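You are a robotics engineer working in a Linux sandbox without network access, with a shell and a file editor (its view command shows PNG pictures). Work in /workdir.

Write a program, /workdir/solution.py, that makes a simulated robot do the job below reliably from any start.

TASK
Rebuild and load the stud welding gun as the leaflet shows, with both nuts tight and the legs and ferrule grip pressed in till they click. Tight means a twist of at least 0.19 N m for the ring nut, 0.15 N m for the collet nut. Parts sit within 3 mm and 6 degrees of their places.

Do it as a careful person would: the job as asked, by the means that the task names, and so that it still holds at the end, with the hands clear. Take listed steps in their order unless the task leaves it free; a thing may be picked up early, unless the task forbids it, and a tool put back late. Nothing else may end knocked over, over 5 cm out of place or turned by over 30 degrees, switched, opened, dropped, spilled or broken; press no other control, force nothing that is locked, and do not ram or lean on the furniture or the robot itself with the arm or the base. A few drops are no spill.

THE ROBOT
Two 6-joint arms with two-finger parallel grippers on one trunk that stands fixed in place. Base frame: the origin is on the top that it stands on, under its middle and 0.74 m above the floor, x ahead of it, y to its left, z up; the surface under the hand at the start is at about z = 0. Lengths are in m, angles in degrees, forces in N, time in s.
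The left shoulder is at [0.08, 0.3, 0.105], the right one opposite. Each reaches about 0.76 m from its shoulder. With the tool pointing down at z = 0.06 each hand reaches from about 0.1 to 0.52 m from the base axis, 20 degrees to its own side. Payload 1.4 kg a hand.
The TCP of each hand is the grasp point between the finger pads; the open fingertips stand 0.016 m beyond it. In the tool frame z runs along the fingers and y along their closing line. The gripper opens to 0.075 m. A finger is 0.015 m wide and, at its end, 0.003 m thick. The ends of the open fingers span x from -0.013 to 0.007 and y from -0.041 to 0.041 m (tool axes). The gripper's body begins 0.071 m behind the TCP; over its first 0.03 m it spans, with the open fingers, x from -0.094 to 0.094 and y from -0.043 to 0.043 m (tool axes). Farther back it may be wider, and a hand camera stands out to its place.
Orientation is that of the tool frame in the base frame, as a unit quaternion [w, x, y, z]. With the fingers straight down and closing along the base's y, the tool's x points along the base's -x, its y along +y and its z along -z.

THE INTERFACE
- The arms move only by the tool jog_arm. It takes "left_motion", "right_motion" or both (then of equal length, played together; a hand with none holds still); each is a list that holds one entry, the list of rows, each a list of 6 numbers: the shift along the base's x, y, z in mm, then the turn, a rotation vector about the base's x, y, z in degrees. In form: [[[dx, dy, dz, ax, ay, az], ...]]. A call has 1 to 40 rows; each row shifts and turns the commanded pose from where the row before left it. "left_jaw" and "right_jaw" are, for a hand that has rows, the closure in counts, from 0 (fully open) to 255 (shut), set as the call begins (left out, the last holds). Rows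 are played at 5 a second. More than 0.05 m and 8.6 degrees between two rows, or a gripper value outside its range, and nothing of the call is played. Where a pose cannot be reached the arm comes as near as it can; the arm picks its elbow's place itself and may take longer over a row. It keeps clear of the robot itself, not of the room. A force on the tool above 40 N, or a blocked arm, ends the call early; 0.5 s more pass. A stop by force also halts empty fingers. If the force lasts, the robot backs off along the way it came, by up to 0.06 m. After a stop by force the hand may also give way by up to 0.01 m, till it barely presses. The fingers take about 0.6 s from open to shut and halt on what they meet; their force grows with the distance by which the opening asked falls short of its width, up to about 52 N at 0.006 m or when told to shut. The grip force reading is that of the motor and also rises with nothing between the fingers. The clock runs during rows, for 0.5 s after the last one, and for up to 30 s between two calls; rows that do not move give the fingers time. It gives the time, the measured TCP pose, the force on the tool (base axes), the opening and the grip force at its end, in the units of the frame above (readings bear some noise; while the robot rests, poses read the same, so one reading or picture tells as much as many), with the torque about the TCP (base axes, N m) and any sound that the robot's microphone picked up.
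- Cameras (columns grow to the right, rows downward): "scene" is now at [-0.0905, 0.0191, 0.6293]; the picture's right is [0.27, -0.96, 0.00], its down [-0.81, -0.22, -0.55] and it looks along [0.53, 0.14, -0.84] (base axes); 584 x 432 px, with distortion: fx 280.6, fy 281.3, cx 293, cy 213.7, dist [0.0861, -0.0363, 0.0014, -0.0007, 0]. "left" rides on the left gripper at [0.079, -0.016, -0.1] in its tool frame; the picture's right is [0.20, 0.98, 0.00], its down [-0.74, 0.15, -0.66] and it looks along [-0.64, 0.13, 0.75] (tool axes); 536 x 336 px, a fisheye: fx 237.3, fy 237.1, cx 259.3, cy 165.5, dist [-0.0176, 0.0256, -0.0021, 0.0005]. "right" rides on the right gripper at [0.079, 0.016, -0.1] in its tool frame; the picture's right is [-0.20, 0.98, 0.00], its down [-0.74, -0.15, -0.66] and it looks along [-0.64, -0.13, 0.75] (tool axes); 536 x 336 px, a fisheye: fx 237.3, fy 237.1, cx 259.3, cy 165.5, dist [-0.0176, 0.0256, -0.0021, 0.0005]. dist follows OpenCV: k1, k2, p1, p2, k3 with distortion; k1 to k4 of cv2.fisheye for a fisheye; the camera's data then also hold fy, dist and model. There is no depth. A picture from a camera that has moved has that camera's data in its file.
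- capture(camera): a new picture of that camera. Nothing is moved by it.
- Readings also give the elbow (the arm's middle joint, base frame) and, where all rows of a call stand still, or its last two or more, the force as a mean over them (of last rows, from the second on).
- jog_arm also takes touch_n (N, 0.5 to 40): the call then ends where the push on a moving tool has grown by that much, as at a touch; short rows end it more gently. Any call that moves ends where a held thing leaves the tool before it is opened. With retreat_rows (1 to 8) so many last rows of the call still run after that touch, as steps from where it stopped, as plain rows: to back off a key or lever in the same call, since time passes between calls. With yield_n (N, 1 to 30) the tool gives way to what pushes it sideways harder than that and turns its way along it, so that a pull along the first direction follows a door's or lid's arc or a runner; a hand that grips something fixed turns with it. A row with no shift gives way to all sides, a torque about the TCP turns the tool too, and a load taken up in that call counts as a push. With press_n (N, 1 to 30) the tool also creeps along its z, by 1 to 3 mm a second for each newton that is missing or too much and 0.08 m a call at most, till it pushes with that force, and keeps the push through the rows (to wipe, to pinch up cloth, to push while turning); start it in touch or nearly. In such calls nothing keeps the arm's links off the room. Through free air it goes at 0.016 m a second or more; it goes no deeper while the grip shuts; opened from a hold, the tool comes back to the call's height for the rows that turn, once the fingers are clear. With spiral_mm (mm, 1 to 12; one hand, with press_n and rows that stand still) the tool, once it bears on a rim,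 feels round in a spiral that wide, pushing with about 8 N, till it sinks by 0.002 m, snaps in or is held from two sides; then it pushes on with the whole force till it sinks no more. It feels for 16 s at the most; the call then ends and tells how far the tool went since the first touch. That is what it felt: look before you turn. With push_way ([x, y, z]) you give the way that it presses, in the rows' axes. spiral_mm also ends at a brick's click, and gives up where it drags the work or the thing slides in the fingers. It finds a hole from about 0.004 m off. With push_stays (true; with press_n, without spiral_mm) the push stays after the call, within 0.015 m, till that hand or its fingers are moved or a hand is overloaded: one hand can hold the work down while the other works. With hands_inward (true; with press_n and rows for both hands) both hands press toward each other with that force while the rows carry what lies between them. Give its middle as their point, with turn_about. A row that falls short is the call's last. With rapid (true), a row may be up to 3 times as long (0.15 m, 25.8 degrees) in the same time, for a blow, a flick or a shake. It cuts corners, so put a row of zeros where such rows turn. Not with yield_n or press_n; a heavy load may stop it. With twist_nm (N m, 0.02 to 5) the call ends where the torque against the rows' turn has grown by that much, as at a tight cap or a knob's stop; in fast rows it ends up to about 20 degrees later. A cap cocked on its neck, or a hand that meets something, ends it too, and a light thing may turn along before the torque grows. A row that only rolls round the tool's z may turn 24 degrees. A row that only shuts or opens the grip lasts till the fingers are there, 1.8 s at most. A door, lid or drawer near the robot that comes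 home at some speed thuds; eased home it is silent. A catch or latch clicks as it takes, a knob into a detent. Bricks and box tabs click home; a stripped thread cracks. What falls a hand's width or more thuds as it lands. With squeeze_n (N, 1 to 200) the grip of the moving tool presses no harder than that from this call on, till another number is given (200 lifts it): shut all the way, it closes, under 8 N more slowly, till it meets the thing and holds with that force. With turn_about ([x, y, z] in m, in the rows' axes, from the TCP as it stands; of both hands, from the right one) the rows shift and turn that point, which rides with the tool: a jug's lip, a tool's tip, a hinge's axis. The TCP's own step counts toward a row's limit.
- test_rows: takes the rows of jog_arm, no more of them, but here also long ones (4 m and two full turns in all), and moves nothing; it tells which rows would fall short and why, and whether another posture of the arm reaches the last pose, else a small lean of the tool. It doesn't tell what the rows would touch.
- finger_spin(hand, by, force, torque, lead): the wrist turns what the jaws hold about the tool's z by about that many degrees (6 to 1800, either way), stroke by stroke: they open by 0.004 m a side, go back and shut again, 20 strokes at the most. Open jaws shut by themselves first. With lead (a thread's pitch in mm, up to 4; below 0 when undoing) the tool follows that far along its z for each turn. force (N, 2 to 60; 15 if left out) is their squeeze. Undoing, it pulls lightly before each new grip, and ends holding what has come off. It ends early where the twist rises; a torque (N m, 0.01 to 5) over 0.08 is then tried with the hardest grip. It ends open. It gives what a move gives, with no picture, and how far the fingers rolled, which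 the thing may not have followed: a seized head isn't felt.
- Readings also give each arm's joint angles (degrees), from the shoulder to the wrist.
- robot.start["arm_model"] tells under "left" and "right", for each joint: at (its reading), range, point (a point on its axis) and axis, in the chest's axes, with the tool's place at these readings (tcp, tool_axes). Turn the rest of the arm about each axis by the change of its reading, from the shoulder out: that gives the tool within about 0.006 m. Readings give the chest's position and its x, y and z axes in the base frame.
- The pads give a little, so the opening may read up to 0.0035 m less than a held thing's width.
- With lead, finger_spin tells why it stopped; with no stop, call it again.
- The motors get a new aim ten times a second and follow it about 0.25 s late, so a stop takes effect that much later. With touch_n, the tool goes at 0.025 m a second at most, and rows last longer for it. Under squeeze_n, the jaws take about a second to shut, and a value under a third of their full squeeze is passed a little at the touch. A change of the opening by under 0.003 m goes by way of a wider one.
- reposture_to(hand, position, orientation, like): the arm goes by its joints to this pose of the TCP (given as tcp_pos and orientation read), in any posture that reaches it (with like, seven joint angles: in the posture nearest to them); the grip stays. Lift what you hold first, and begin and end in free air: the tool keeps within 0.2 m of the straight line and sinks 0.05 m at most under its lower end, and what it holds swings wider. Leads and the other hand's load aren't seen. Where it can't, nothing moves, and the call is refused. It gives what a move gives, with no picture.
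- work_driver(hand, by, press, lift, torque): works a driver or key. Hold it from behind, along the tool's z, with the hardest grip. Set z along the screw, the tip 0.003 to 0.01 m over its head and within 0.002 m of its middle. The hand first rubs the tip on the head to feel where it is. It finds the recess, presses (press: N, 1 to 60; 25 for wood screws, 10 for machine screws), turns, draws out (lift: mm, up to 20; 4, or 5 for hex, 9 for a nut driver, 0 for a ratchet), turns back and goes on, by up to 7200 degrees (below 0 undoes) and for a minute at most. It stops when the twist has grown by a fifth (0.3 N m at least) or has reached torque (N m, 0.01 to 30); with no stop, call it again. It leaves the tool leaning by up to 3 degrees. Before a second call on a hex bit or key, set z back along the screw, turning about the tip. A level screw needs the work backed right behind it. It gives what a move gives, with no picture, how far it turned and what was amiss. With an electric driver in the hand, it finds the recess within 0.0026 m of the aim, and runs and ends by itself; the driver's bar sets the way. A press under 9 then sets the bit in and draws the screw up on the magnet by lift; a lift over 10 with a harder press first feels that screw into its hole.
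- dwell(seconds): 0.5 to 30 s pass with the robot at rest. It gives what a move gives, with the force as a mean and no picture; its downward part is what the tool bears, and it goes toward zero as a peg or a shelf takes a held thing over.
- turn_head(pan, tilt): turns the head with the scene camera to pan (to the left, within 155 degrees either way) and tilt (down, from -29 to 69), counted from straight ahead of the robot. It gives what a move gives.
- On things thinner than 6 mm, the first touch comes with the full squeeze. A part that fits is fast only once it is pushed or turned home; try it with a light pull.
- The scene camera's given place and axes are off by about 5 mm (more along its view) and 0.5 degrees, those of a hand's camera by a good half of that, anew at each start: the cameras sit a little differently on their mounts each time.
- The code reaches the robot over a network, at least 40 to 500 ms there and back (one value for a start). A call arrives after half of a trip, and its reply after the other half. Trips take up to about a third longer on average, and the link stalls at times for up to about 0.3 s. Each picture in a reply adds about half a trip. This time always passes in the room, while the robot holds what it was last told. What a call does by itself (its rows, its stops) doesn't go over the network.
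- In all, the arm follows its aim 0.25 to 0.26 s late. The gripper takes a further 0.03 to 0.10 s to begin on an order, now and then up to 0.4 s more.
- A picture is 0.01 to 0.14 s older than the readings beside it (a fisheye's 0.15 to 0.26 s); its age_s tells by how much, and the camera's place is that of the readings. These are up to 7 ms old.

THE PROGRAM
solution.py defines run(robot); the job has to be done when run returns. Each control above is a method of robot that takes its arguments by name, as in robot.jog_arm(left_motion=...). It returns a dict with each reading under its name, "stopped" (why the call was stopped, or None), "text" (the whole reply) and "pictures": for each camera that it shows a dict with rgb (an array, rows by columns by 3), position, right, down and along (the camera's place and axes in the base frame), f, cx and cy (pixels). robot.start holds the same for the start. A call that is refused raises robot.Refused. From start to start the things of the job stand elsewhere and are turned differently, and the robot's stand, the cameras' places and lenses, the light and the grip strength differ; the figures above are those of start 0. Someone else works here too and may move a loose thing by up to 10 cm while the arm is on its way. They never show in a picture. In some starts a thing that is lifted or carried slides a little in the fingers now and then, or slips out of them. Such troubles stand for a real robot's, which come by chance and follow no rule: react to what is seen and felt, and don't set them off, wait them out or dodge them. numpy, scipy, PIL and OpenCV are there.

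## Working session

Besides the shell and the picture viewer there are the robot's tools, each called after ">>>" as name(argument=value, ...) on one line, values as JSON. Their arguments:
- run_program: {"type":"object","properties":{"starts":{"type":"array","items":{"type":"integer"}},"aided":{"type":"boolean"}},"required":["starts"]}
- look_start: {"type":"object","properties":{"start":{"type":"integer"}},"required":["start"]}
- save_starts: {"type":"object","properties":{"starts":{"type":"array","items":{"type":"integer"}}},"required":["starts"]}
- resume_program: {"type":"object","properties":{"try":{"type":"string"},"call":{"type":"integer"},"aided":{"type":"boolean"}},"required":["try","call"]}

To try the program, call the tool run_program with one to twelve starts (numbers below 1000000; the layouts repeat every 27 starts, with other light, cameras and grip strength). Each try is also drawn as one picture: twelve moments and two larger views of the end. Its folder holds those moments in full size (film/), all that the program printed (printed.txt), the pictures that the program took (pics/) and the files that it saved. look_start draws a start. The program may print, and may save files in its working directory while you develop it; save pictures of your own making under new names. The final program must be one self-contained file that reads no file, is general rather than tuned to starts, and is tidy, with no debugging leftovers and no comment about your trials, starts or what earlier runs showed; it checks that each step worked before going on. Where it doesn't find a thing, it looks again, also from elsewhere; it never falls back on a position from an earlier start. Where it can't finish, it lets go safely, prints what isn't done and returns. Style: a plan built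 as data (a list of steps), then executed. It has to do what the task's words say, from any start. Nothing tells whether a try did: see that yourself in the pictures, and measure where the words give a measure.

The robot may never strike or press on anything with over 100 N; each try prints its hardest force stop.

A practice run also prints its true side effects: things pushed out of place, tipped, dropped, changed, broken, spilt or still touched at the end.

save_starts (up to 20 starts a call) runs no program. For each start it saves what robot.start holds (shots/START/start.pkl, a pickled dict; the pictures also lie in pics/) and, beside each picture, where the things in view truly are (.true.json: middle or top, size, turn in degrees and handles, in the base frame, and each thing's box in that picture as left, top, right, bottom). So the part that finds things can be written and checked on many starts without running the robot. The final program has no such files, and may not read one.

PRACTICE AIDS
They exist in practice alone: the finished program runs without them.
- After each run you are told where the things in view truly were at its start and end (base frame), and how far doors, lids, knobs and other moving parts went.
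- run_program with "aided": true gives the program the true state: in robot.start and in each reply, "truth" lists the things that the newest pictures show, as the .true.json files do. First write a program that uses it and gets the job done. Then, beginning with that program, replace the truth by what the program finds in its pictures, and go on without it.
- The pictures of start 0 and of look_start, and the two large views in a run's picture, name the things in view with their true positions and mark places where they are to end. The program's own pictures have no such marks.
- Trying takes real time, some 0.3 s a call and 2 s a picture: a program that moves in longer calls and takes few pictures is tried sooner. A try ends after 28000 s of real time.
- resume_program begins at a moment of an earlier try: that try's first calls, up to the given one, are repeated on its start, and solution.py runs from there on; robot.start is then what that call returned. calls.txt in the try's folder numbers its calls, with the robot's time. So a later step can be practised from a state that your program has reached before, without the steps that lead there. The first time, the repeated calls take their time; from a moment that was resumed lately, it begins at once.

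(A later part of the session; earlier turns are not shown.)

```bash
cd /workdir; cat src/fixtures.py src/search.py
```

```text
from travel import *

# ---------------------------------------------------------------- finding the gun, the rack, the leaflet and the wall


def lattice(xs, ys, zs):
    return np.array([(x, y, z) for x in xs for y in ys for z in zs], float)


def on_board(xs, shares):
    """Points in the plane of the leaflet's face, so far from its foot to its top."""
    return np.array([(x, -95 + 150 * share, 4 + 260 * share) for x in xs for share in shares])


# Points of each fixture that show a tint (weight above 0) or must not show it.
GUN_SIGNS = [(lattice((65, 85, 105, 125), (-7, 7), [64]), RED, 1.5),
             (lattice((-18, 18), (-48, -25, 25, 48), [BLOCK_TOP]), SILVER, 1),
             (lattice([-45], (-62, 0, 62), [8]), SILVER, 0.5),
             (lattice([-80], (-60, -20, 20, 60), [0]), BENCH, 0.5)]
RACK_SIGNS = [(lattice((-9, 9), range(-110, 61, 34), [18]), WOOD, 1.5),
              (lattice((-42, 42), range(-110, 61, 56), [0]), BENCH, 1),
              (lattice([0], (-160, 110), [0]), BENCH, 0.3),
              (lattice((-8, 8), (-131, 81), [3]), SILVER, 0.5)]
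LEAFLET_SIGNS = [(on_board(range(-190, 191, 38), (0.07, 0.4, 0.93)), PAPER, 0.6),
                 (on_board(range(-180, 181, 40), (0.15, 0.35, 0.55, 0.75, 0.9)), PRINT, 1),
                 (lattice(range(-190, 191, 38), [-120], [0]), BENCH, 0.7),
                 (on_board((-235, 235), (0.05, 0.15, 0.3)), PAPER, -0.3),
                 (on_board((-245, 245), (0.1, 0.3, 0.5, 0.7, 0.9)), PRINT, -0.3),
                 (on_board(range(-180, 181, 40), [1.13]), PRINT, -0.3)]
WALL_SIGNS = [(lattice([0], range(-900, 901, 60), (15, 80)), BLUE, 1),
              (lattice([-20], range(-900, 901, 60), [0]), BENCH, 0.5),
              (lattice([0], range(-900, 901, 60), [125]), BLUE, -0.5)]


def planar(place):
    return pose((place[0], place[1], 0), rot_z(place[2]))


class Ballot:
    """Lets the colours in a view vote on where a fixture stands."""

    def __init__(self, view, signs):
        self.picture, self.back = view.picture, inv(view.camera.pose)
        free = view.uncovered()
        self.votes = [(points, (self.picture.evidence(tint, 1.2) - 0.4) * free * weight) for points, tint, weight in signs]

    def count(self, places):
        """The votes for places (n, 3), each an x, a y and a yaw."""
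        cos, sin, total = np.cos(places[:, 2:] * RAD), np.sin(places[:, 2:] * RAD), 0
        for points, votes in self.votes:
            x, y, z = points.T
            local = apply(self.back, np.stack([places[:, :1] + cos * x - sin * y, places[:, 1:2] + sin * x + cos * y,
                                               z + 0 * cos], -1))
            pixels = self.picture.project(local)
            total += (self.picture.sample(pixels, votes) * self.picture.shows(pixels) * (local[..., 2] > 0)).mean(1)
        return total

    def favourites(self, places, step, count):
        """The best distinct places near these, which lie about step apart."""
        votes = np.concatenate([self.count(places[i:i + 8000]) for i in range(0, len(places), 8000)])
        places, chosen = places[np.argsort(-votes)[:5000]], []
        while len(places) and len(chosen) < count:
            chosen.append(places[0])
            places = places[np.abs((places - places[0]) / step).max(1) > 2.2]
        chosen = np.array(chosen)
        for share in 0.6, 0.3, 0.15:
            near = chosen[:, None] + lattice(*[(-1, 0, 1)] * 3) * share * step
            chosen = near[np.arange(len(near)), self.count(near.reshape(-1, 3)).reshape(len(near), -1).argmax(1)]
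        return chosen[np.argsort(-self.count(chosen))]


def find_fixture(view, body, signs, places, step, count=8):
    """Puts a fixture at the place that its colours suggest and its edges bear out best."""
    ballot, options = Ballot(view, signs), [(0, (0, 0, 0))]
    for place in ballot.favourites(places, step, count):
        body.put(planar(place), upright(step[0] / 2, step[2] / 2))
        fit = view.find(body)
        if fit is not None:
            T = view.camera.pose @ fit.pose
            place = (*T[:2, 3], bearing(T[:, 0]))
            options.append((fit.trust * len(fit.outline) / (len(fit.outline) + 60) + 0.3 * ballot.count(np.array([place]))[0], place))
    worth, place = max(options)
    body.put(planar(place), upright(8, 2))
    body.found = worth > 0.65 and view.measure(body)
    return body.found


def stock_rack(world, view):
    """Finds the end of the rack at which the legs stand, and puts the stud and the legs in their holes."""
    rack, options = world.rack, []
    for T in (rack.pose @ pose((0, -50, 0), rot_z(180)), rack.pose):
        rack.put(T, upright(2, 0.5))
        for name, hole in IN_RACK.items():
            world.parts[name].put(pose(hole), [0.5, 0.5, 0.3, 1, 1, 1e-3], rack)
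        options.append((sum(fit.trust for fit in (view.find(world.parts[name]) for name in IN_RACK) if fit), T))
    rack.put(max(options, key=lambda option: option[0])[1], upright(5, 1))
    if abs(options[0][0] - options[1][0]) < 0.5 or not view.measure(rack):
        for body in (rack, *(world.parts[name] for name in IN_RACK)):
            body.found = False


def find_fixtures(world, view):
    """Looks in a view of the scene camera for the fixtures that are still missing; tells whether all are known."""
    def anywhere(yaws):
        return np.array([(x, y, yaw) for x, y, _ in WORK_AREA for yaw in yaws])

    if not world.gun.found:
        find_fixture(view, world.gun, GUN_SIGNS, anywhere(range(0, 360, 10)), (15, 15, 10))
    if not world.rack.found and find_fixture(view, world.rack, RACK_SIGNS, anywhere(range(0, 180, 6)), (15, 15, 6)):
        stock_rack(world, view)
    if not world.wall.found:
        places = np.array([(far * np.cos(a * RAD), far * np.sin(a * RAD), a)
                           for far in range(300, 1200, 15) for a in range(-120, 120, 2)])
        world.wall.put(planar(Ballot(view, WALL_SIGNS).favourites(places, (15, 15, 2), 4)[0]), FIXED)
    if not world.leaflet.found:
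        facing = bearing(world.wall.pose[:, 0]) - 90
        places = lattice(range(-100, 901, 20), range(-800, 801, 20), facing + np.arange(-36, 37, 6))
        find_fixture(view, world.leaflet, LEAFLET_SIGNS, places[world.wall.distance(places * [1, 1, 0]) > 80], (20, 20, 6), 40)
    return all(fixture.found for fixture in world.fixtures)
from fixtures import *

# ---------------------------------------------------------------- finding the loose parts

LIKELY = 0.72


def on_table(view, pixels, height=0.0):
    """The points at this height over the table that the pixels show, and how many mm a pixel spans there."""
    camera = view.camera.pose
    rays = view.picture.ray(pixels) @ camera[:3, :3].T
    far = (camera[2, 3] - height) / np.maximum(-rays[..., 2:], 1e-3)
    return camera[:3, 3] + far * rays, far[..., 0] / view.picture.f[0]


def patches(view, tint, free):
    """The patches of a tint (their pixels) that have bare table around them and belong to no known thing."""
    picture = view.picture
    mask = np.uint8((picture.evidence(tint) > 0.5) & (free > 0.5))
    _, labels, stats, centres = cv2.connectedComponentsWithStats(cv2.dilate(mask, np.ones((3, 3))))
    points, scales = on_table(view, centres)
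    near = (np.hypot(points[:, 0] - 60, np.abs(points[:, 1]) - 300) < 680) & (points[:, 0] > -80)
    near &= view.world.wall.distance(points) > 15
    inner, found = cv2.erode(free, np.ones((5, 5))), []
    for label in np.flatnonzero(near & picture.shows(centres) & (scales < 4.3) & (stats[:, 4] > 15))[:80]:
        own = np.uint8(labels == label)
        ring = (cv2.dilate(own, np.ones((9, 9))) - cv2.dilate(own, np.ones((5, 5)))) * free
        bare = (ring * picture.evidence(BENCH)).sum() / (ring.sum() + 1)
        if label and bare > 0.5 and (own * mask * inner).sum() > max(3, 0.35 * (own * mask).sum()):
            found.append(np.argwhere(own * mask)[:, ::-1])
    return found


def covered_share(view, part, fit, patch):
    """How much of the patch the fitted part accounts for."""
    shifts = np.array([(0, 0), (1.5, 0), (-1.5, 0), (0, 1.5), (0, -1.5)])
    rays = view.picture.ray(patch[::1 + len(patch) // 200, None] + shifts).reshape(-1, 3)
    return hidden(3000 * rays, [(part.shape, fit.pose)]).reshape(-1, 5).any(1).mean()


def likeness(part, fit):
    """How well a fit on the table compares with the usual look of the part, which counts 1."""
    return (fit.trust + fit.contrast) / part.kind.clarity


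def guesses(view, part, patch):
    """Poses of the part that might explain a patch, each with its doubt."""
    kind, radius = part.kind, part.radius
    middle, scale = on_table(view, patch.mean(0), kind.width / 2)
    if not 0.25 * radius < (np.ptp(patch, axis=0) + 1).max() * scale < 3 * radius + 6 * scale:
        return
    off, lifted = 3 + 1.5 * scale + radius / 12, part.fallen * np.array([0, 0, 3, 4, 4, 0])
    for share in [0.5] if kind.tint is not SILVER or kind.height < kind.width else [0.15, 0.5, 0.9]:
        foot = on_table(view, patch.mean(0), share * kind.height)[0] * [1, 1, 0]
        for yaw in np.arange(0, kind.period or 1, 45):
            yield pose(foot, rot_z(yaw)), spread(upright(off, 15 * bool(kind.period)) + lifted)
    if part.fallen and kind.period != 180:
        slender = kind.height > 3 * kind.width
        along = np.linalg.svd(on_table(view, patch, kind.width / 2)[0] - middle, full_matrices=False)[2][0]
        doubt = [2 + radius / 15, 1 + 1.5 * scale + 2 * (not slender), off + radius / 6, 5 if slender else 15, 9, 0]
        for yaw in bearing(along) + np.arange(0, 360, 180 if slender else 45):
            yield pose(middle, rot_z(yaw) @ rot_y(90)) @ pose(-part.middle), spread(doubt, pose(part.middle))


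def sightings(view, part, patch):
    """The fits of the part to this patch, and what each is worth."""
    camera, scale = view.camera.pose, on_table(view, patch.mean(0))[1]
    for T, doubt in guesses(view, part, patch):
        covers = view.in_front(apply(T, part.middle), part.radius + 20, part)
        fit = view.fit(part.shape, inv(camera) @ T, doubt, covers, part.kind.tint)
        if fit is not None:
            worth = likeness(part, fit) * covered_share(view, part, fit, patch) * min(1, 0.3 + fit.outline.share)
            T = camera @ fit.pose
            missed = sum(norm(place - T[:3, 3]) < 15 for place in part.missed)
            lift = apply(T, part.feet(T))[:, 2].min()
            yield worth - 0.15 * missed * (scale > 1.3) - max(-lift - 2, (lift - 3) / 3, 0) / 30, part, fit, patch


def spot(view, parts, free):
    """Looks in a view for these parts; each patch goes to the part that explains it best.

    Returns the places of the sightings that are too weak to go by."""
    found = [sighting for tint in {part.kind.tint for part in parts} for patch in patches(view, tint, free)
             for part in parts if part.kind.tint is tint for sighting in sightings(view, part, patch)]
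    taken, hints = [], {}
    for worth, part, fit, patch in sorted(found, key=lambda sighting: -sighting[0]):
        if worth < 0.45 or part.found or any(covered_share(view, *other, patch) > 0.3 for other in taken):
            continue
        if worth < LIKELY:
            hints.setdefault(part, apply(view.camera.pose @ fit.pose, part.middle))
            continue
        taken.append((part, fit))
        part.put(view.camera.pose @ fit.pose, FIXED)
        part.unsettle(20, 10)
        part.loosen(part.fallen * np.array([0, 0, 3 + part.radius / 8, 9, 9, 0]), pose(part.middle, part.pose[:3, :3].T))
        view.world.belief.fuse(view.camera, part, *fit.outline.equations(fit.pose, 0.8)[:2])
    return list(hints.values())


def reconsider(view, part, fit):
    """Turns a lying part end for end, or a square one about its axis, where that fits better than fit."""
    if part.lying:
        changes, doubt = [turned(np.eye(4), (180, 0, 0), part.middle)], [0, 0.5, 3, 0, 0, 0]
    else:
        changes, doubt = [pose(R=rot_z(turn)) for turn in (30, -30) if part.kind.period == 90], upright(0.5, 10)
    options = [(view.find(part, spread(doubt), change), change) for change in changes]
    other, change = max([option for option in options if option[0]], key=lambda option: option[0].merit, default=(fit, None))
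    if other.merit < fit.merit + 0.03:
        return fit
    part.reframe(change)
    part.loosen(doubt)
    return other


def outdone(view, part, fit):
    """Tells whether a part fits much better in another posture."""
    rivals = [(worth, other) for patch in patches(view, part.kind.tint, view.uncovered(part))
              if covered_share(view, part, fit, patch) > 0.2 for worth, _, other, _ in sightings(view, part, patch)]
    return any(worth > max(likeness(part, fit) + 0.12, LIKELY)
               and norm(apply(other.pose, part.middle) - apply(fit.pose, part.middle)) < 50 for worth, other in rivals)


def recheck(view, part):
    """Measures a loose part again, or gives it up where the view shows plainly that it is not there."""
    fit = view.find(part)
    if fit is None or fit.outline.share < 0.6 or norm(fit.pose[:3, 3]) / view.picture.f[0] > 2.2:
        return
    if part.fallen and outdone(view, part, fit):
        part.lose()
    elif fit.trust + max(fit.contrast, 0) > part.kind.faintest:
        fit = reconsider(view, part, fit)
        view.world.belief.fuse(view.camera, part, fit.weights, fit.values)
    elif fit.outline.share > 0.85:
        part.dismiss()


def take_stock(view):
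    """Brings the loose parts up to date with a view, and learns where the missing ones can hardly be."""
    world = view.world
    for part in world.parts.values():
        if part.loose:
            recheck(view, part)
    missing = [part for part in world.parts.values() if not part.found]
    if missing:
        free = view.uncovered()
        hints = spot(view, missing, free)
        pixels, shown = view.shows(WORK_AREA + 8 * UP)
        shown &= view.picture.sample(pixels[:, None], cv2.erode(free, np.ones((9, 9))))[:, 0] > 0.5
        world.chance *= 1 - shown * np.interp(on_table(view, pixels)[1], (1.5, 3, 4.3), (0.9, 0.75, 0))
        for hint in hints:
            world.chance += 20 * world.chance.mean() * around(hint, 30)


def around(point, reach):
    """Weights for the work area that fall off with the distance from a point."""
    return np.exp(-((WORK_AREA - point)[:, :2] ** 2).sum(1) / reach ** 2)


def look_at(world, target, arms, eyes):
    """Has one of the arms look at a point, from a place away from the earlier eyes."""
    options = []
    for arm in arms:
        with suppress(Trouble):
            tools, costs = viewpoints(world, arm, target, (-5, 10, 25, 40), (210, 260, 330, 420))
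            for eye in eyes:
                costs += 25 * np.exp(-2 * ((unit(tools[:, :3, 3] - target) - unit(eye - target)) ** 2).sum(1))
            options.append((arm, tools, costs + np.linalg.norm(tools[:, :3, 3] - target, axis=1) / 40))
    if not options:
        raise Trouble("no hand can look there")
    arm, tools, costs = min(options, key=lambda option: option[2].min())
    travel_to_best(world, arm, tools, costs, True)
    eyes.append(arm.pose[:3, 3])
    return world.look(arm.side)


def calibrate(world, arm):
    """Learns where the hand truly is from two views of the gun."""
    eyes = []
    for _ in range(2):
        take_stock(look_at(world, apply(world.gun.pose, 60 * UP), [arm], eyes))


def expect(world, centre, reach):
    """Takes the missing parts to be most likely within reach of the centre."""
    gaps = np.min([body.distance(WORK_AREA + 8 * UP) for body in world.fixtures], 0)
    world.chance = (gaps > 6) * (0.02 + around(centre, reach))


def search(world, parts, looks):
    """Looks with the hands, and now and then with the head, where the missing parts are likeliest to be."""
    spots, eyes = WORK_AREA[::5], []
    nearness = np.array([around(point, 60) for point in spots])
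    for look in range(looks):
        if all(part.found for part in parts):
            return
        with suppress(Trouble):
            if look % 5 == 0:
                take_stock(world.look("scene"))
            else:
                best = (nearness @ world.chance).argmax()
                world.chance *= 1 - 0.5 * nearness[best]
                take_stock(look_at(world, spots[best] + 8 * UP, world.arms.values(), eyes))


def revisit(world, part, holder, places):
    """Looks for a part at places in the gun or the rack."""
    eyes, merits = [], np.zeros(len(places))
    for look in range(3):
        view = look_at(world, apply(holder.pose @ places[0], part.middle), world.arms.values(), eyes)
        for i, T in enumerate(places):
            part.put(T, [1, 1, 2.5, 1.5, 1.5, 2], holder)
            fit = view.find(part)
            merits[i] += 0 if fit is None else fit.merit / 3
        part.lose()
    if merits.max() > 0.45:
        part.put(places[merits.argmax()], [1, 1, 2.5, 1.5, 1.5, 2], holder)
        view.measure(part)


def locate(world, part, haunts):
    """Finds a lost part on the table, or else at one of its haunts nearby; a fallen one is viewed from all sides."""
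    last, eyes = part.position, []
    expect(world, last, 170)
    search(world, [part], 10)
    while part.fallen and part.found and len(eyes) < 3:
        take_stock(look_at(world, apply(part.pose, part.middle), world.arms.values(), eyes))
    if part.fallen and part.found:
        part.ground()
    for holder, places in haunts:
        if not part.found and norm(((holder.pose @ places[0])[:3, 3] - last)[:2]) < 30:
            revisit(world, part, holder, places)
    if not part.found:
        part.put(pose(last), FIXED)
        part.found, part.fallen = False, True
        raise Trouble(f"the {part.name} is nowhere to be seen")


class Survey:
    """Finds the fixtures, the hands' true places and the loose parts."""

    def __str__(self):
        return "looking the bench over"

    def do(self, world):
        for arm in world.arms.values():
            if world.setbacks:
                park(world, arm, 50 * (world.setbacks % 2))
            else:
                arm.must_follow(paced(arm.side, [arm.joints, np.array([arm.joints[0], *TUCKED])]))
        for pan in 15, 40, -15, -40:
            world.rig.call("turn_head", pan=pan, tilt=58 - 3 * world.setbacks)
            view = world.look("scene")
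            if find_fixtures(world, view):
                break
        else:
            raise Trouble("the gun, the rack or the leaflet is not in sight")
        expect(world, world.gun.position, 400)
        take_stock(view)
        world.rig.call("turn_head", pan=0, tilt=60)
        for arm in world.arms.values():
            calibrate(world, arm)
            park(world, arm)
        search(world, world.parts.values(), 10)
```

```bash
cd /workdir; cat src/handling.py src/fitting.py
```

```text
from search import *

# ---------------------------------------------------------------- taking and leaving parts

SLID = np.array([2.5, 0.05, 2.5, 0.1, 6, 3])


def headroom(part, tool):
    """How far the fingertips have to rise from a grasp to be over the part."""
    top = apply(part.pose, np.concatenate([solid.corners for solid in part.shape]))[:, 2].max()
    return top - apply(tool, (1.5, 0, 15.6))[2] + 5


def contact(part):
    """In the frame of a held part: the middle of the pads, with z up the part and y across the pads."""
    tool = inv(part.local)
    across = unit(tool[:3, 1] * [1, 1, 0])
    height = np.clip(apply(tool, (1.5, 0, 10))[2], 0, part.kind.height)
    return pose(height * UP, np.column_stack([np.cross(across, UP), across, UP]))


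def centre_in_fingers(part):
    """Takes in that flat pads hold a round part midway between them, with its axis along their faces."""
    at, axis = apply(part.local, contact(part)[:3, 3]), part.local[:3, 2]
    centred = shifted(turned(part.local, np.cross(axis, axis * [1, 0, 1]) / RAD, at), [0, -at[1], 0])
    part.tie(part.parent, centred, [1e3, 0.15, 1e3, 0.3, 1e3, 1e3], contact(part))


def spans(arm, part):
    return -4 < arm.width - part.kind.width < 2.5


def check_width(arm, part):
    if not spans(arm, part):
        raise Trouble(f"the {part.name} is not between the fingers")


def close_on(arm, part):
    arm.grip(part.kind.squeeze)
    if part.loose and not spans(arm, part):
        part.lose()
    check_width(arm, part)
    part.ride(arm.wrist)
    arm.load, part.seat = part, None
    part.loosen([0.4, 3, 0.4, 2 + 3 * abs(part.local[1, 2]) / RAD, 1.0, 1.5], contact(part))
    centre_in_fingers(part)


def check_hold(view, part):
    """Measures a held part, allowing for its having slid in the fingers: a little, or else far."""
    belief, slid = view.world.belief, SLID
    fit = view.find(part, spread(slid, contact(part)))
    if fit is None or fit.trust < 0.5:
        far = view.find(part, spread(3 * slid, contact(part)))
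        if far is not None and far.trust > (fit.trust + 0.15 if fit else 0.45):
            fit, slid = far, 3 * slid
    if fit is None or fit.trust < 0.3:
        raise Trouble(f"the {part.name} is not seen in the fingers")
    expected = fit.weights @ belief.doubt(view.camera, part) @ fit.weights.T + np.eye(6)
    if fit.values @ np.linalg.solve(expected, fit.values) > 20:
        part.loosen(slid, contact(part))
    belief.fuse(view.camera, part, fit.weights, fit.values)


def take(world, part, move):
    """Grips the part where it is and lifts it, unless it is in the gun already."""
    arm, grasp = move.arm, inv(part.pose) @ move.tool
    planned = {other: other.pose for other in world.parts.values() if other.loose}
    way, support = present_place(part).way_out(move.tool), part.parent
    clear = min(headroom(part, move.tool) / way[2], 0.9)

    def over(share):
        return shifted(part.pose @ grasp, share * way)

    def sight():
        view = world.look(arm.side)
        if not view.measure(part, 0.25):
            part.lose()
        return view

    def must_be_there():
        if not part.found:
            raise Trouble(f"the {part.name} is not where it was")

    def retreat():
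        if arm.load is None:
            arm.open_to(move.width)
            arm.glide(over(1), 6, free=False)

    travel(world, arm, over(1), move.width)
    if support is None:
        part.unsettle(4, 4)
        arm.wrist.loosen(arm.wrist.DRIFT * (1.5 + min(world.setbacks, 3)))
    take_stock(sight())
    must_be_there()
    for other in world.parts.values():
        if other.loose and (other is part or norm(other.position - part.position) < 130):
            if other not in planned or other.strayed(planned[other]):
                raise Trouble(f"the {other.name} has moved")
    with undone_by(retreat):
        arm.glide(over(clear), 6)
        sight()
        must_be_there()
        arm.settle(over(clear), 1.8)
        arm.glide(over(0.02), 4)
        world.look(arm.side).measure(part)
        miss = arm.settle(over(0), 0.8, tries=5)
        if miss[2] < -3.5 or norm(miss[:2]) > 4.5:
            arm.restart()
            raise Trouble(f"the hand does not get down to the {part.name}")
        close_on(arm, part)
    if support is not world.gun:
        arm.glide(shifted(arm.pose, way * min(1, 40 / norm(way))), 5)
        check_width(arm, part)
        check_hold(world.look(arm.side), part)


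def let_go(arm, part, support):
    arm.relax()
    part.ride(support)
    arm.load = None
    arm.open_to(part.kind.width + 7)


def backed_off(arm, tool, distance):
    """The pose from drawing the open fingers away in their own plane, as steeply as the arm can."""
    back = np.cross(UP, tool[:3, 1])
    goals = np.array([shifted(tool, distance * (np.cos(slope) * UP + np.sin(slope) * back))
                      for slope in np.arange(0, 80, 15) * RAD])
    return goals[joint_room(arm.side, arm.wrist.joints_for(goals)).clip(None, 2).argmax()]


def set_down(world, arm, places):
    """Puts the held part down on the table, at the best of the places."""
    part = arm.load
    grasp = inv(part.local)[None]
    options = [(*hold_costs(world, part, arm, place, grasp, 8, 0.5), place) for place in places]
    options = [option for option in options if np.isfinite(option[0][0])]
    if not options:
        raise Trouble(f"there is no room to put the {part.name} down")
    _, poses, place = min(options, key=lambda option: option[0][0] + lean(option[2].pose) / 3)
    way = place.way_out(poses[0] @ grasp[0])
    travel(world, arm, shifted(poses[0] @ grasp[0], way))
    check_hold(world.look(arm.side), part)
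    arm.glide(shifted(poses[0] @ inv(part.local), 6 * UP), 6)
    arm.glide(shifted(poses[0] @ inv(part.local), -1.5 * UP), 2, free=False, push=arm.give(-UP))
    let_go(arm, part, None)
    part.put(poses[0], FIXED)
    part.unsettle(3, 3)
    arm.glide(shifted(arm.pose, way), 6)
    if not world.look(arm.side).measure(part):
        part.lose()
from handling import *

# ---------------------------------------------------------------- fitting a part into the gun


@dataclass
class Gate:
    """The height of a part's foot where it has to go into (way 1) or over (way -1) other parts, or the gun."""
    height: float
    way: int
    hosts: tuple


def into(height, *hosts):
    return Gate(height, 1, hosts)


def over(height, *hosts):
    return Gate(height, -1, hosts)


def sits(part, seat, proud):
    miss = inv(seat) @ part.local
    return norm(miss[:2, 3]) < 2.5 and miss[2, 3] < proud and lean(miss) < 5


def seen_seated(world, part, seat, proud=1.8):
    """Looks for the part at its seat in the gun or above it, in doubt also from elsewhere; tells whether it is there."""
    eyes, target = [arm.pose[:3, 3] for arm in world.arms.values()], apply(world.gun.pose @ seat, part.middle)
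    for views in map(world.look, SIDES), (look_at(world, target, world.arms.values(), eyes) for _ in range(3)):
        part.put(shifted(seat, UP), [1, 1, 3, 1.5, 1.5, 2], world.gun)
        if not any([view.measure(part) for view in views]):
            part.lose()
        elif sits(part, seat, proud):
            return True
    return False


@dataclass
class Fitting:
    """A part goes down through its gates to rest (mm over the table) at (0, y) of the gun.

    It is let go drop above that, or pressed in till it clicks."""
    name: str
    rest: float
    gates: list
    y: float = 0
    yaw: float = 0
    click: bool = False
    drop: float = 0

    def __str__(self):
        return f"fitting the {self.name}"

    def at(self, height):
        return pose((0, self.y, height), rot_z(self.yaw))

    def place(self, world):
        height = self.rest + self.drop
        return Place(world.gun, self.at(height), self.gates[0].height - height + 14, 0)

    def engages(self, world, part):
        x, y, z = apply(inv(world.gun.pose), part.position)
        return np.hypot(x, y - self.y) < 6 and z < self.gates[0].height + 8

    def haunts(self, world):
        """Where else than on the table the part may be."""
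        in_gun = world.gun, [self.at(height) for height in np.arange(self.rest, self.gates[0].height + 3, 7)]
        return [in_gun, (world.rack, [pose(IN_RACK[self.name])])] if self.name in IN_RACK else [in_gun]

    def fetch(self, world, part, place):
        """Gets the part into a hand that can bring it to its place, by way of the table if need be."""
        afresh = world.setbacks > 0 and world.setbacks % 2 == 0 and part.name not in IN_RACK
        for _ in range(4):
            if isinstance(part.parent, Wrist):
                arm = world.arms[part.parent.side]
                if self.engages(world, part):
                    return arm, max(spins(part.kind, place.pose, 10), key=lambda T: T[:3, 0] @ part.pose[:3, 0])
                costs, poses = hold_costs(world, part, arm, place, inv(part.local)[None], 7, 0)
                if np.isfinite(costs[0]) and not afresh:
                    return arm, poses[0]
                set_down(world, arm, free_spots(world, part))
            if not part.found:
                raise Trouble(f"the {part.name} is not where it was put")
            with undone_by(part.dismiss):
                move, afresh = next_move(world, part, place), False
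            world.tried += [(move.arm, move.tool), (move.arm, move.end)]
            stand_by(world, world.other(move.arm), [move.tool, move.end], self.y)
            take(world, part, move)
            if move.place is not place:
                set_down(world, move.arm, [move.place])
        raise Trouble(f"no hand gets a good hold of the {part.name}")

    def do(self, world):
        part = world.parts[self.name]
        if not world.setbacks:
            world.rig.clicked, world.tried = False, []
        if not part.found:
            locate(world, part, self.haunts(world))
        if part.parent is world.gun and sits(part, self.at(self.rest), 2) and world.rig.clicked >= self.click:
            part.seat_at(self.at(self.rest), world.gun)
        else:
            Insertion(world, part, self, *self.fetch(world, part, self.place(world))).run()


class Insertion:
    """Guides a held part through its gates, watched by the cameras of both hands."""

    def __init__(self, world, part, fitting, arm, goal):
        self.world, self.part, self.fitting, self.arm = world, part, fitting, arm
        self.yaw = bearing((inv(world.gun.pose) @ goal)[:, 0])
        self.gate = fitting.gates[0]

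    @property
    def hosts(self):
        return [self.world.parts[name] for name in self.gate.hosts]

    @property
    def height(self):
        return apply(inv(self.world.gun.pose), self.part.position)[2]

    def tool(self, height, aside=(0, 0, 0), tilt=(0, 0, 0)):
        """The tool's pose that puts the part's foot so high on the axis of the gate."""
        gun = self.world.gun.pose
        axes = [inv(gun) @ host.pose for host in self.hosts] or [pose((0, self.fitting.y, 0))]
        points = np.array([T[:3, 3] + T[:3, 2] * (self.gate.height - T[2, 3]) / T[2, 2] for T in axes])
        yaw = self.yaw + (wrap(bearing(points[0] - points[1]) - self.yaw, 180) if len(points) == 2 else 0)
        goal = shifted(gun @ pose((*points.mean(0)[:2], height), rot_z(yaw)), aside)
        return turned(goal, tilt, goal[:3, 3]) @ inv(self.part.local)

    def inspect(self, disturbed=True):
        check_width(self.arm, self.part)
        if disturbed:
            self.part.loosen([0.4, 0.05, 0.4, 0.1, 1.5, 0.7], contact(self.part))
            for host in self.hosts:
                host.sway()
        for arm in self.arm, self.world.other(self.arm):
            view = self.world.look(arm.side)
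            if arm is self.arm:
                check_hold(view, self.part)
            else:
                view.measure(self.part, play=False)
            for host in self.hosts:
                view.measure(host, play=False)

    def feel_rim(self):
        """Takes in that the part, having missed a hole of the gun, stands on its rim."""
        gun, part, rim = self.world.gun, self.part, self.gate.height - 0.3
        if not self.hosts and -0.9 < self.height - rim < 3.8 and spans(self.arm, part):
            check_hold(self.world.look(self.arm.side), part)
            up = (inv(gun.pose) @ part.pose)[2, :3]
            self.world.belief.fuse(gun, part, np.array([[*up, 0, 0, 0]]) / 0.6, np.array([rim - self.height]) / 0.6)

    def move_to(self, height, force=0.0, mm=2.0):
        push = self.arm.give(-force * UP, point=self.part.position)
        self.arm.glide(self.tool(height), mm, 2, push=push, free=False)

    def line_up(self):
        arm, level = self.arm, self.gate.height
        travel(self.world, arm, self.tool(level + 14))
        stand_by(self.world, self.world.other(arm), [self.tool(level)], self.fitting.y)
        self.inspect()
        arm.glide(self.tool(level + 6), 3)
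        self.inspect(disturbed=False)
        arm.settle(self.tool(level + 4), 0.5, self.part.local[:3, 3])

    def go_straight(self):
        if self.height > self.gate.height + 12:
            self.move_to(self.gate.height + 4, mm=4)
        self.move_to(self.gate.height - 4)

    def go_slanted(self, side):
        """Tips the part so that the rims overlap, drags it till they catch, and stands it up."""
        arm, level = self.arm, self.gate.height
        way = side * unit((self.part if self.part.kind.period == 180 else arm).pose[:3, 1] * [1, 1, 0])
        tilt = 5.5 * self.gate.way * np.cross(UP, way)
        for _ in range(2):
            arm.glide(self.tool(level + 4, -1.5 * way, tilt), 3, 3, free=False)
        arm.glide(self.tool(level - 1, -1.5 * way, tilt), 2, free=False)
        centred = arm.joints_along([self.tool(level - 1, tilt=tilt)])[0] + arm.bias
        arm.play([centred + arm.give(drag * way - 2.2 * UP, point=self.part.position)
                  for drag in np.linspace(0, 1.5, 7)])
        self.move_to(level - 5, 2)

    def enter(self, gate):
        self.gate = gate
        for attempt in range(7):
            if attempt > 0:
                self.feel_rim()
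                self.move_to(gate.height + 6, mm=3)
                self.inspect()
            self.go_slanted((-1) ** (attempt - 1)) if attempt % 3 else self.go_straight()
            if self.height > gate.height - 2.5:
                self.move_to(gate.height - 3, 2.5)
            if self.height < gate.height - 2.5:
                return
        raise Trouble(f"the {self.part.name} does not go in")

    def go_down(self):
        """Lowers the part to its seat; one that clicks is pressed till it does."""
        level, click = self.fitting.rest + self.fitting.drop, self.fitting.click
        for force in (2, 4, 6, 9) if click else (0 if self.fitting.drop else 2, 4, 6):
            with suppress(Trouble):
                self.move_to(level - click * (force > 2), force, mm=3)
            if self.world.rig.clicked if click else self.height < level + 1.8:
                return
        if self.height > level + 5:
            raise Trouble(f"the {self.part.name} sticks above its seat")

    def withdraw(self):
        if self.fitting.engages(self.world, self.part) and spans(self.arm, self.part):
            self.move_to(self.fitting.gates[0].height + 12, mm=3)

    def run(self):
        world, arm, part, fitting = self.world, self.arm, self.part, self.fitting
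        with undone_by(self.withdraw):
            if not fitting.engages(world, part):
                self.line_up()
            for gate in fitting.gates:
                if self.height > gate.height - 2.5:
                    self.enter(gate)
            self.go_down()
        clear = headroom(part, arm.pose)
        let_go(arm, part, world.gun)
        arm.glide(backed_off(arm, arm.pose, max(clear + 3, 25)), 6, free=False)
        seat = pose((0, fitting.y, fitting.rest), rot_z(self.yaw))
        shows = fitting.rest + part.kind.height > BOSS_TOP
        if shows and not seen_seated(world, part, seat, 7 if fitting.click else 2):
            raise Trouble(f"the {part.name} is not in its seat")
        if fitting.click and not world.rig.clicked:
            raise Trouble(f"the {part.name} did not click")
        part.seat_at(seat, world.gun)
```

```bash
cd /workdir; cat src/screwing.py src/plan.py
```

```text
from fitting import *

# ---------------------------------------------------------------- tightening a nut


@dataclass
class Tightening:
    """A nut is screwed down to rest (mm over the table), till it bears a twist (N m) well above needed."""
    name: str
    rest: float
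    pitch: float
    needed: float

    def __str__(self):
        return f"tightening the {self.name}"

    def do(self, world):
        Strokes(world, world.parts[self.name], self).run()


class Strokes:
    """Turns a nut clockwise about the gun's axis, with a new grip for each stroke."""

    YAWS = np.arange(-270, 271, 6)
    PUSH = 2.5

    def __init__(self, world, nut, tightening):
        self.world, self.nut, self.tightening = world, nut, tightening
        self.arm, self.slant, self.first, self.last = self.widest_stroke()
        self.yaw, self.turned, self.start = (self.first + self.last) / 2 + 18, 0.0, nut.seat[2, 3]

    def widest_stroke(self):
        found = []
        for arm in self.world.arms.values():
            space = Space(self.world, arm, self.nut.kind.width + 10, ignore=[self.nut], alone=True)
            for slant in range(0, 41, 5):
                tools = np.array([self.tool(yaw, slant, self.tightening.rest) for yaw in self.YAWS])
                free = np.isfinite(posture_costs(space, tools, 6, spare=3))
                ends = np.flatnonzero(np.diff(np.concatenate([[0], free, [0]]))).reshape(-1, 2)
                away = norm(arm.pose[:3, 3] - self.nut.position)
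                found += [(min(6 * (b - a), 220) - slant - away / 8, arm, slant, self.YAWS[b - 1], self.YAWS[a])
                          for a, b in ends if b - a > 5]
        if not found:
            raise Trouble(f"no arm has room to turn the {self.nut.name}")
        return max(found, key=lambda stroke: stroke[0])[1:]

    def height(self, turned):
        return max(self.start - turned / 360 * self.tightening.pitch, self.tightening.rest)

    def tool(self, yaw, slant, height):
        return self.world.gun.pose @ pose(height * UP) @ holding(self.nut.kind.tips[0], yaw, slant)

    def arc(self, to, step):
        """Joint angles that swing the hand round the axis from its present yaw."""
        return self.arm.joints_along([self.tool(yaw, self.slant, self.height(self.turned + max(self.yaw - yaw, 0)))
                                      for yaw in between(self.yaw, to, step)])

    def read_yaw(self):
        yaw = bearing(np.cross((inv(self.world.gun.pose) @ self.arm.pose)[:3, 1], UP))
        return self.yaw + wrap(yaw - self.yaw)

    def turn(self, to, step, **options):
        """Turns the gripped nut; tells whether it went without a stop."""
        push = self.arm.give(-self.PUSH * UP, point=self.nut.position)
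        done = self.arm.follow(self.arc(to, step), push=push, free=False, **options)
        before, self.yaw = self.yaw, (self.yaw + to) / 2
        self.yaw = self.read_yaw()
        self.turned += before - self.yaw
        return done

    def grip(self):
        self.world.look(self.arm.side)
        self.arm.settle(self.tool(self.yaw, self.slant, self.height(self.turned)), 1.0)
        self.arm.grip(200)
        check_width(self.arm, self.nut)

    def release(self):
        self.arm.relax()
        self.arm.open_to(self.nut.kind.width + 10)

    def regrip(self):
        self.release()
        self.arm.must_follow(self.arc(self.first, 7.5))
        self.yaw = self.first
        self.grip()

    def wrench(self):
        """Leads the hand by a few degrees at a time, which bounds the twist; tells whether the nut is tight."""
        for nudge in range(14):
            if self.yaw < self.last + 6:
                self.regrip()
            self.turn(self.yaw - 5, 2.5, rest=2)
            twist_read = self.world.rig.reply[self.arm.side + "_ft_torque"][2]
            if twist_read > 2 * self.tightening.needed + 0.05:
                return True
            if nudge > 0 and twist_read < 0.15:
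                break
        return False

    def screw(self):
        expected = (self.start - self.tightening.rest) / self.tightening.pitch * 360
        for _ in range(int((expected + 900) / (self.first - self.last)) + 4):
            if self.yaw < self.last + 12:
                self.regrip()
            if not self.turn(self.last, 6, twist_nm=self.tightening.needed + 0.1) and self.wrench():
                return
        raise Trouble(f"the {self.nut.name} does not get tight")

    def leave(self):
        self.nut.seat_at(pose(self.height(self.turned) * UP), self.world.gun)
        self.release()
        self.arm.glide(backed_off(self.arm, self.arm.pose, 35), 6, free=False)

    def run(self):
        world, arm, nut, tightening = self.world, self.arm, self.nut, self.tightening
        busy = [self.tool(yaw, self.slant, self.start) for yaw in (self.first, self.last, self.yaw)]
        stand_by(world, world.other(arm), busy)
        travel(world, arm, backed_off(arm, busy[-1], 35), nut.kind.width + 10)
        world.look(arm.side)
        with undone_by(self.leave):
            arm.glide(self.tool(self.yaw, self.slant, self.start), 4)
            self.grip()
            self.screw()
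        self.leave()
        seat = pose(tightening.rest * UP)
        seated = seen_seated(world, nut, seat)
        nut.seat_at(seat if seated or not nut.found else pose(nut.local[2, 3] * UP), world.gun)
        if not seated:
            raise Trouble(f"the {nut.name} is not down on its seat")
from screwing import *

LEGS = ("first gun leg", "second gun leg")
PLAN = [
    Survey(),
    Fitting("plunge spring", 90, [into(125)], drop=24),
    Fitting("gun piston", 112, [into(125)]),
    Fitting("ring nut", 119.7, [over(170, "gun piston"), over(159, "gun piston"), over(125)]),
    Tightening("ring nut", 115, 1.6, 0.19),
    Fitting("dust bellows", 131, [over(170, "gun piston"), over(159, "gun piston")]),
    Fitting("stud collet", 154, [into(170, "gun piston")]),
    Fitting("collet nut", 161.3, [over(192, "stud collet"), over(179, "stud collet"), over(170, "stud collet")]),
    Tightening("collet nut", 158, 1.1, 0.15),
    Fitting("long weld stud", 173, [into(192, "stud collet")]),
    Fitting("first gun leg", 90, [into(114)], y=LEG_SPAN, click=True),
    Fitting("second gun leg", 90, [into(114)], y=-LEG_SPAN, click=True),
    Fitting("foot plate", 194.5, [over(223, *LEGS), over(208, *LEGS)], yaw=90),
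    Fitting("ferrule grip", 194.5, [over(223, "long weld stud"), over(213, "foot plate"), into(205, "foot plate")], click=True),
    Fitting("ceramic ferrule", 206, [over(223, "long weld stud"), into(214.5, "ferrule grip")], drop=2),
]
ATTEMPTS = 10


def regroup(world):
    """After a trouble: finds out what the hands still hold, and makes room for a new attempt."""
    for arm in world.arms.values():
        arm.relax()
        if arm.load is not None and not spans(arm, arm.load):
            arm.load.lose()
            arm.load.fallen, arm.load = True, None
    if world.setbacks > 1 and world.gun.found:
        for arm in world.arms.values():
            with suppress(Trouble):
                if arm.load is None and world.setbacks % 3 == 0:
                    arm.wrist.forget(0.4)
                    calibrate(world, arm)
                park(world, arm)


def carry_out(world, step):
    """Does one step of the plan, trying again after a trouble; tells whether it is done."""
    for world.setbacks in range(ATTEMPTS):
        try:
            if world.setbacks:
                regroup(world)
            step.do(world)
            return True
        except (Trouble, ValueError) as trouble:
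            print(f"While {step}: {trouble}.")
    return False


def stand_down(world):
    """Puts down what a hand still holds, and takes both hands clear."""
    for arm in world.arms.values():
        with suppress(Trouble):
            if arm.load is not None:
                set_down(world, arm, free_spots(world, arm.load))
    for arm in world.arms.values():
        with suppress(Trouble):
            park(world, arm)


def run(robot):
    world = World(robot)
    left = list(PLAN)
    while left and carry_out(world, left[0]):
        left.pop(0)
    stand_down(world)
    print("Not done: " + ", ".join(map(str, left)) + "." if left else "The gun is rebuilt and loaded.")
```

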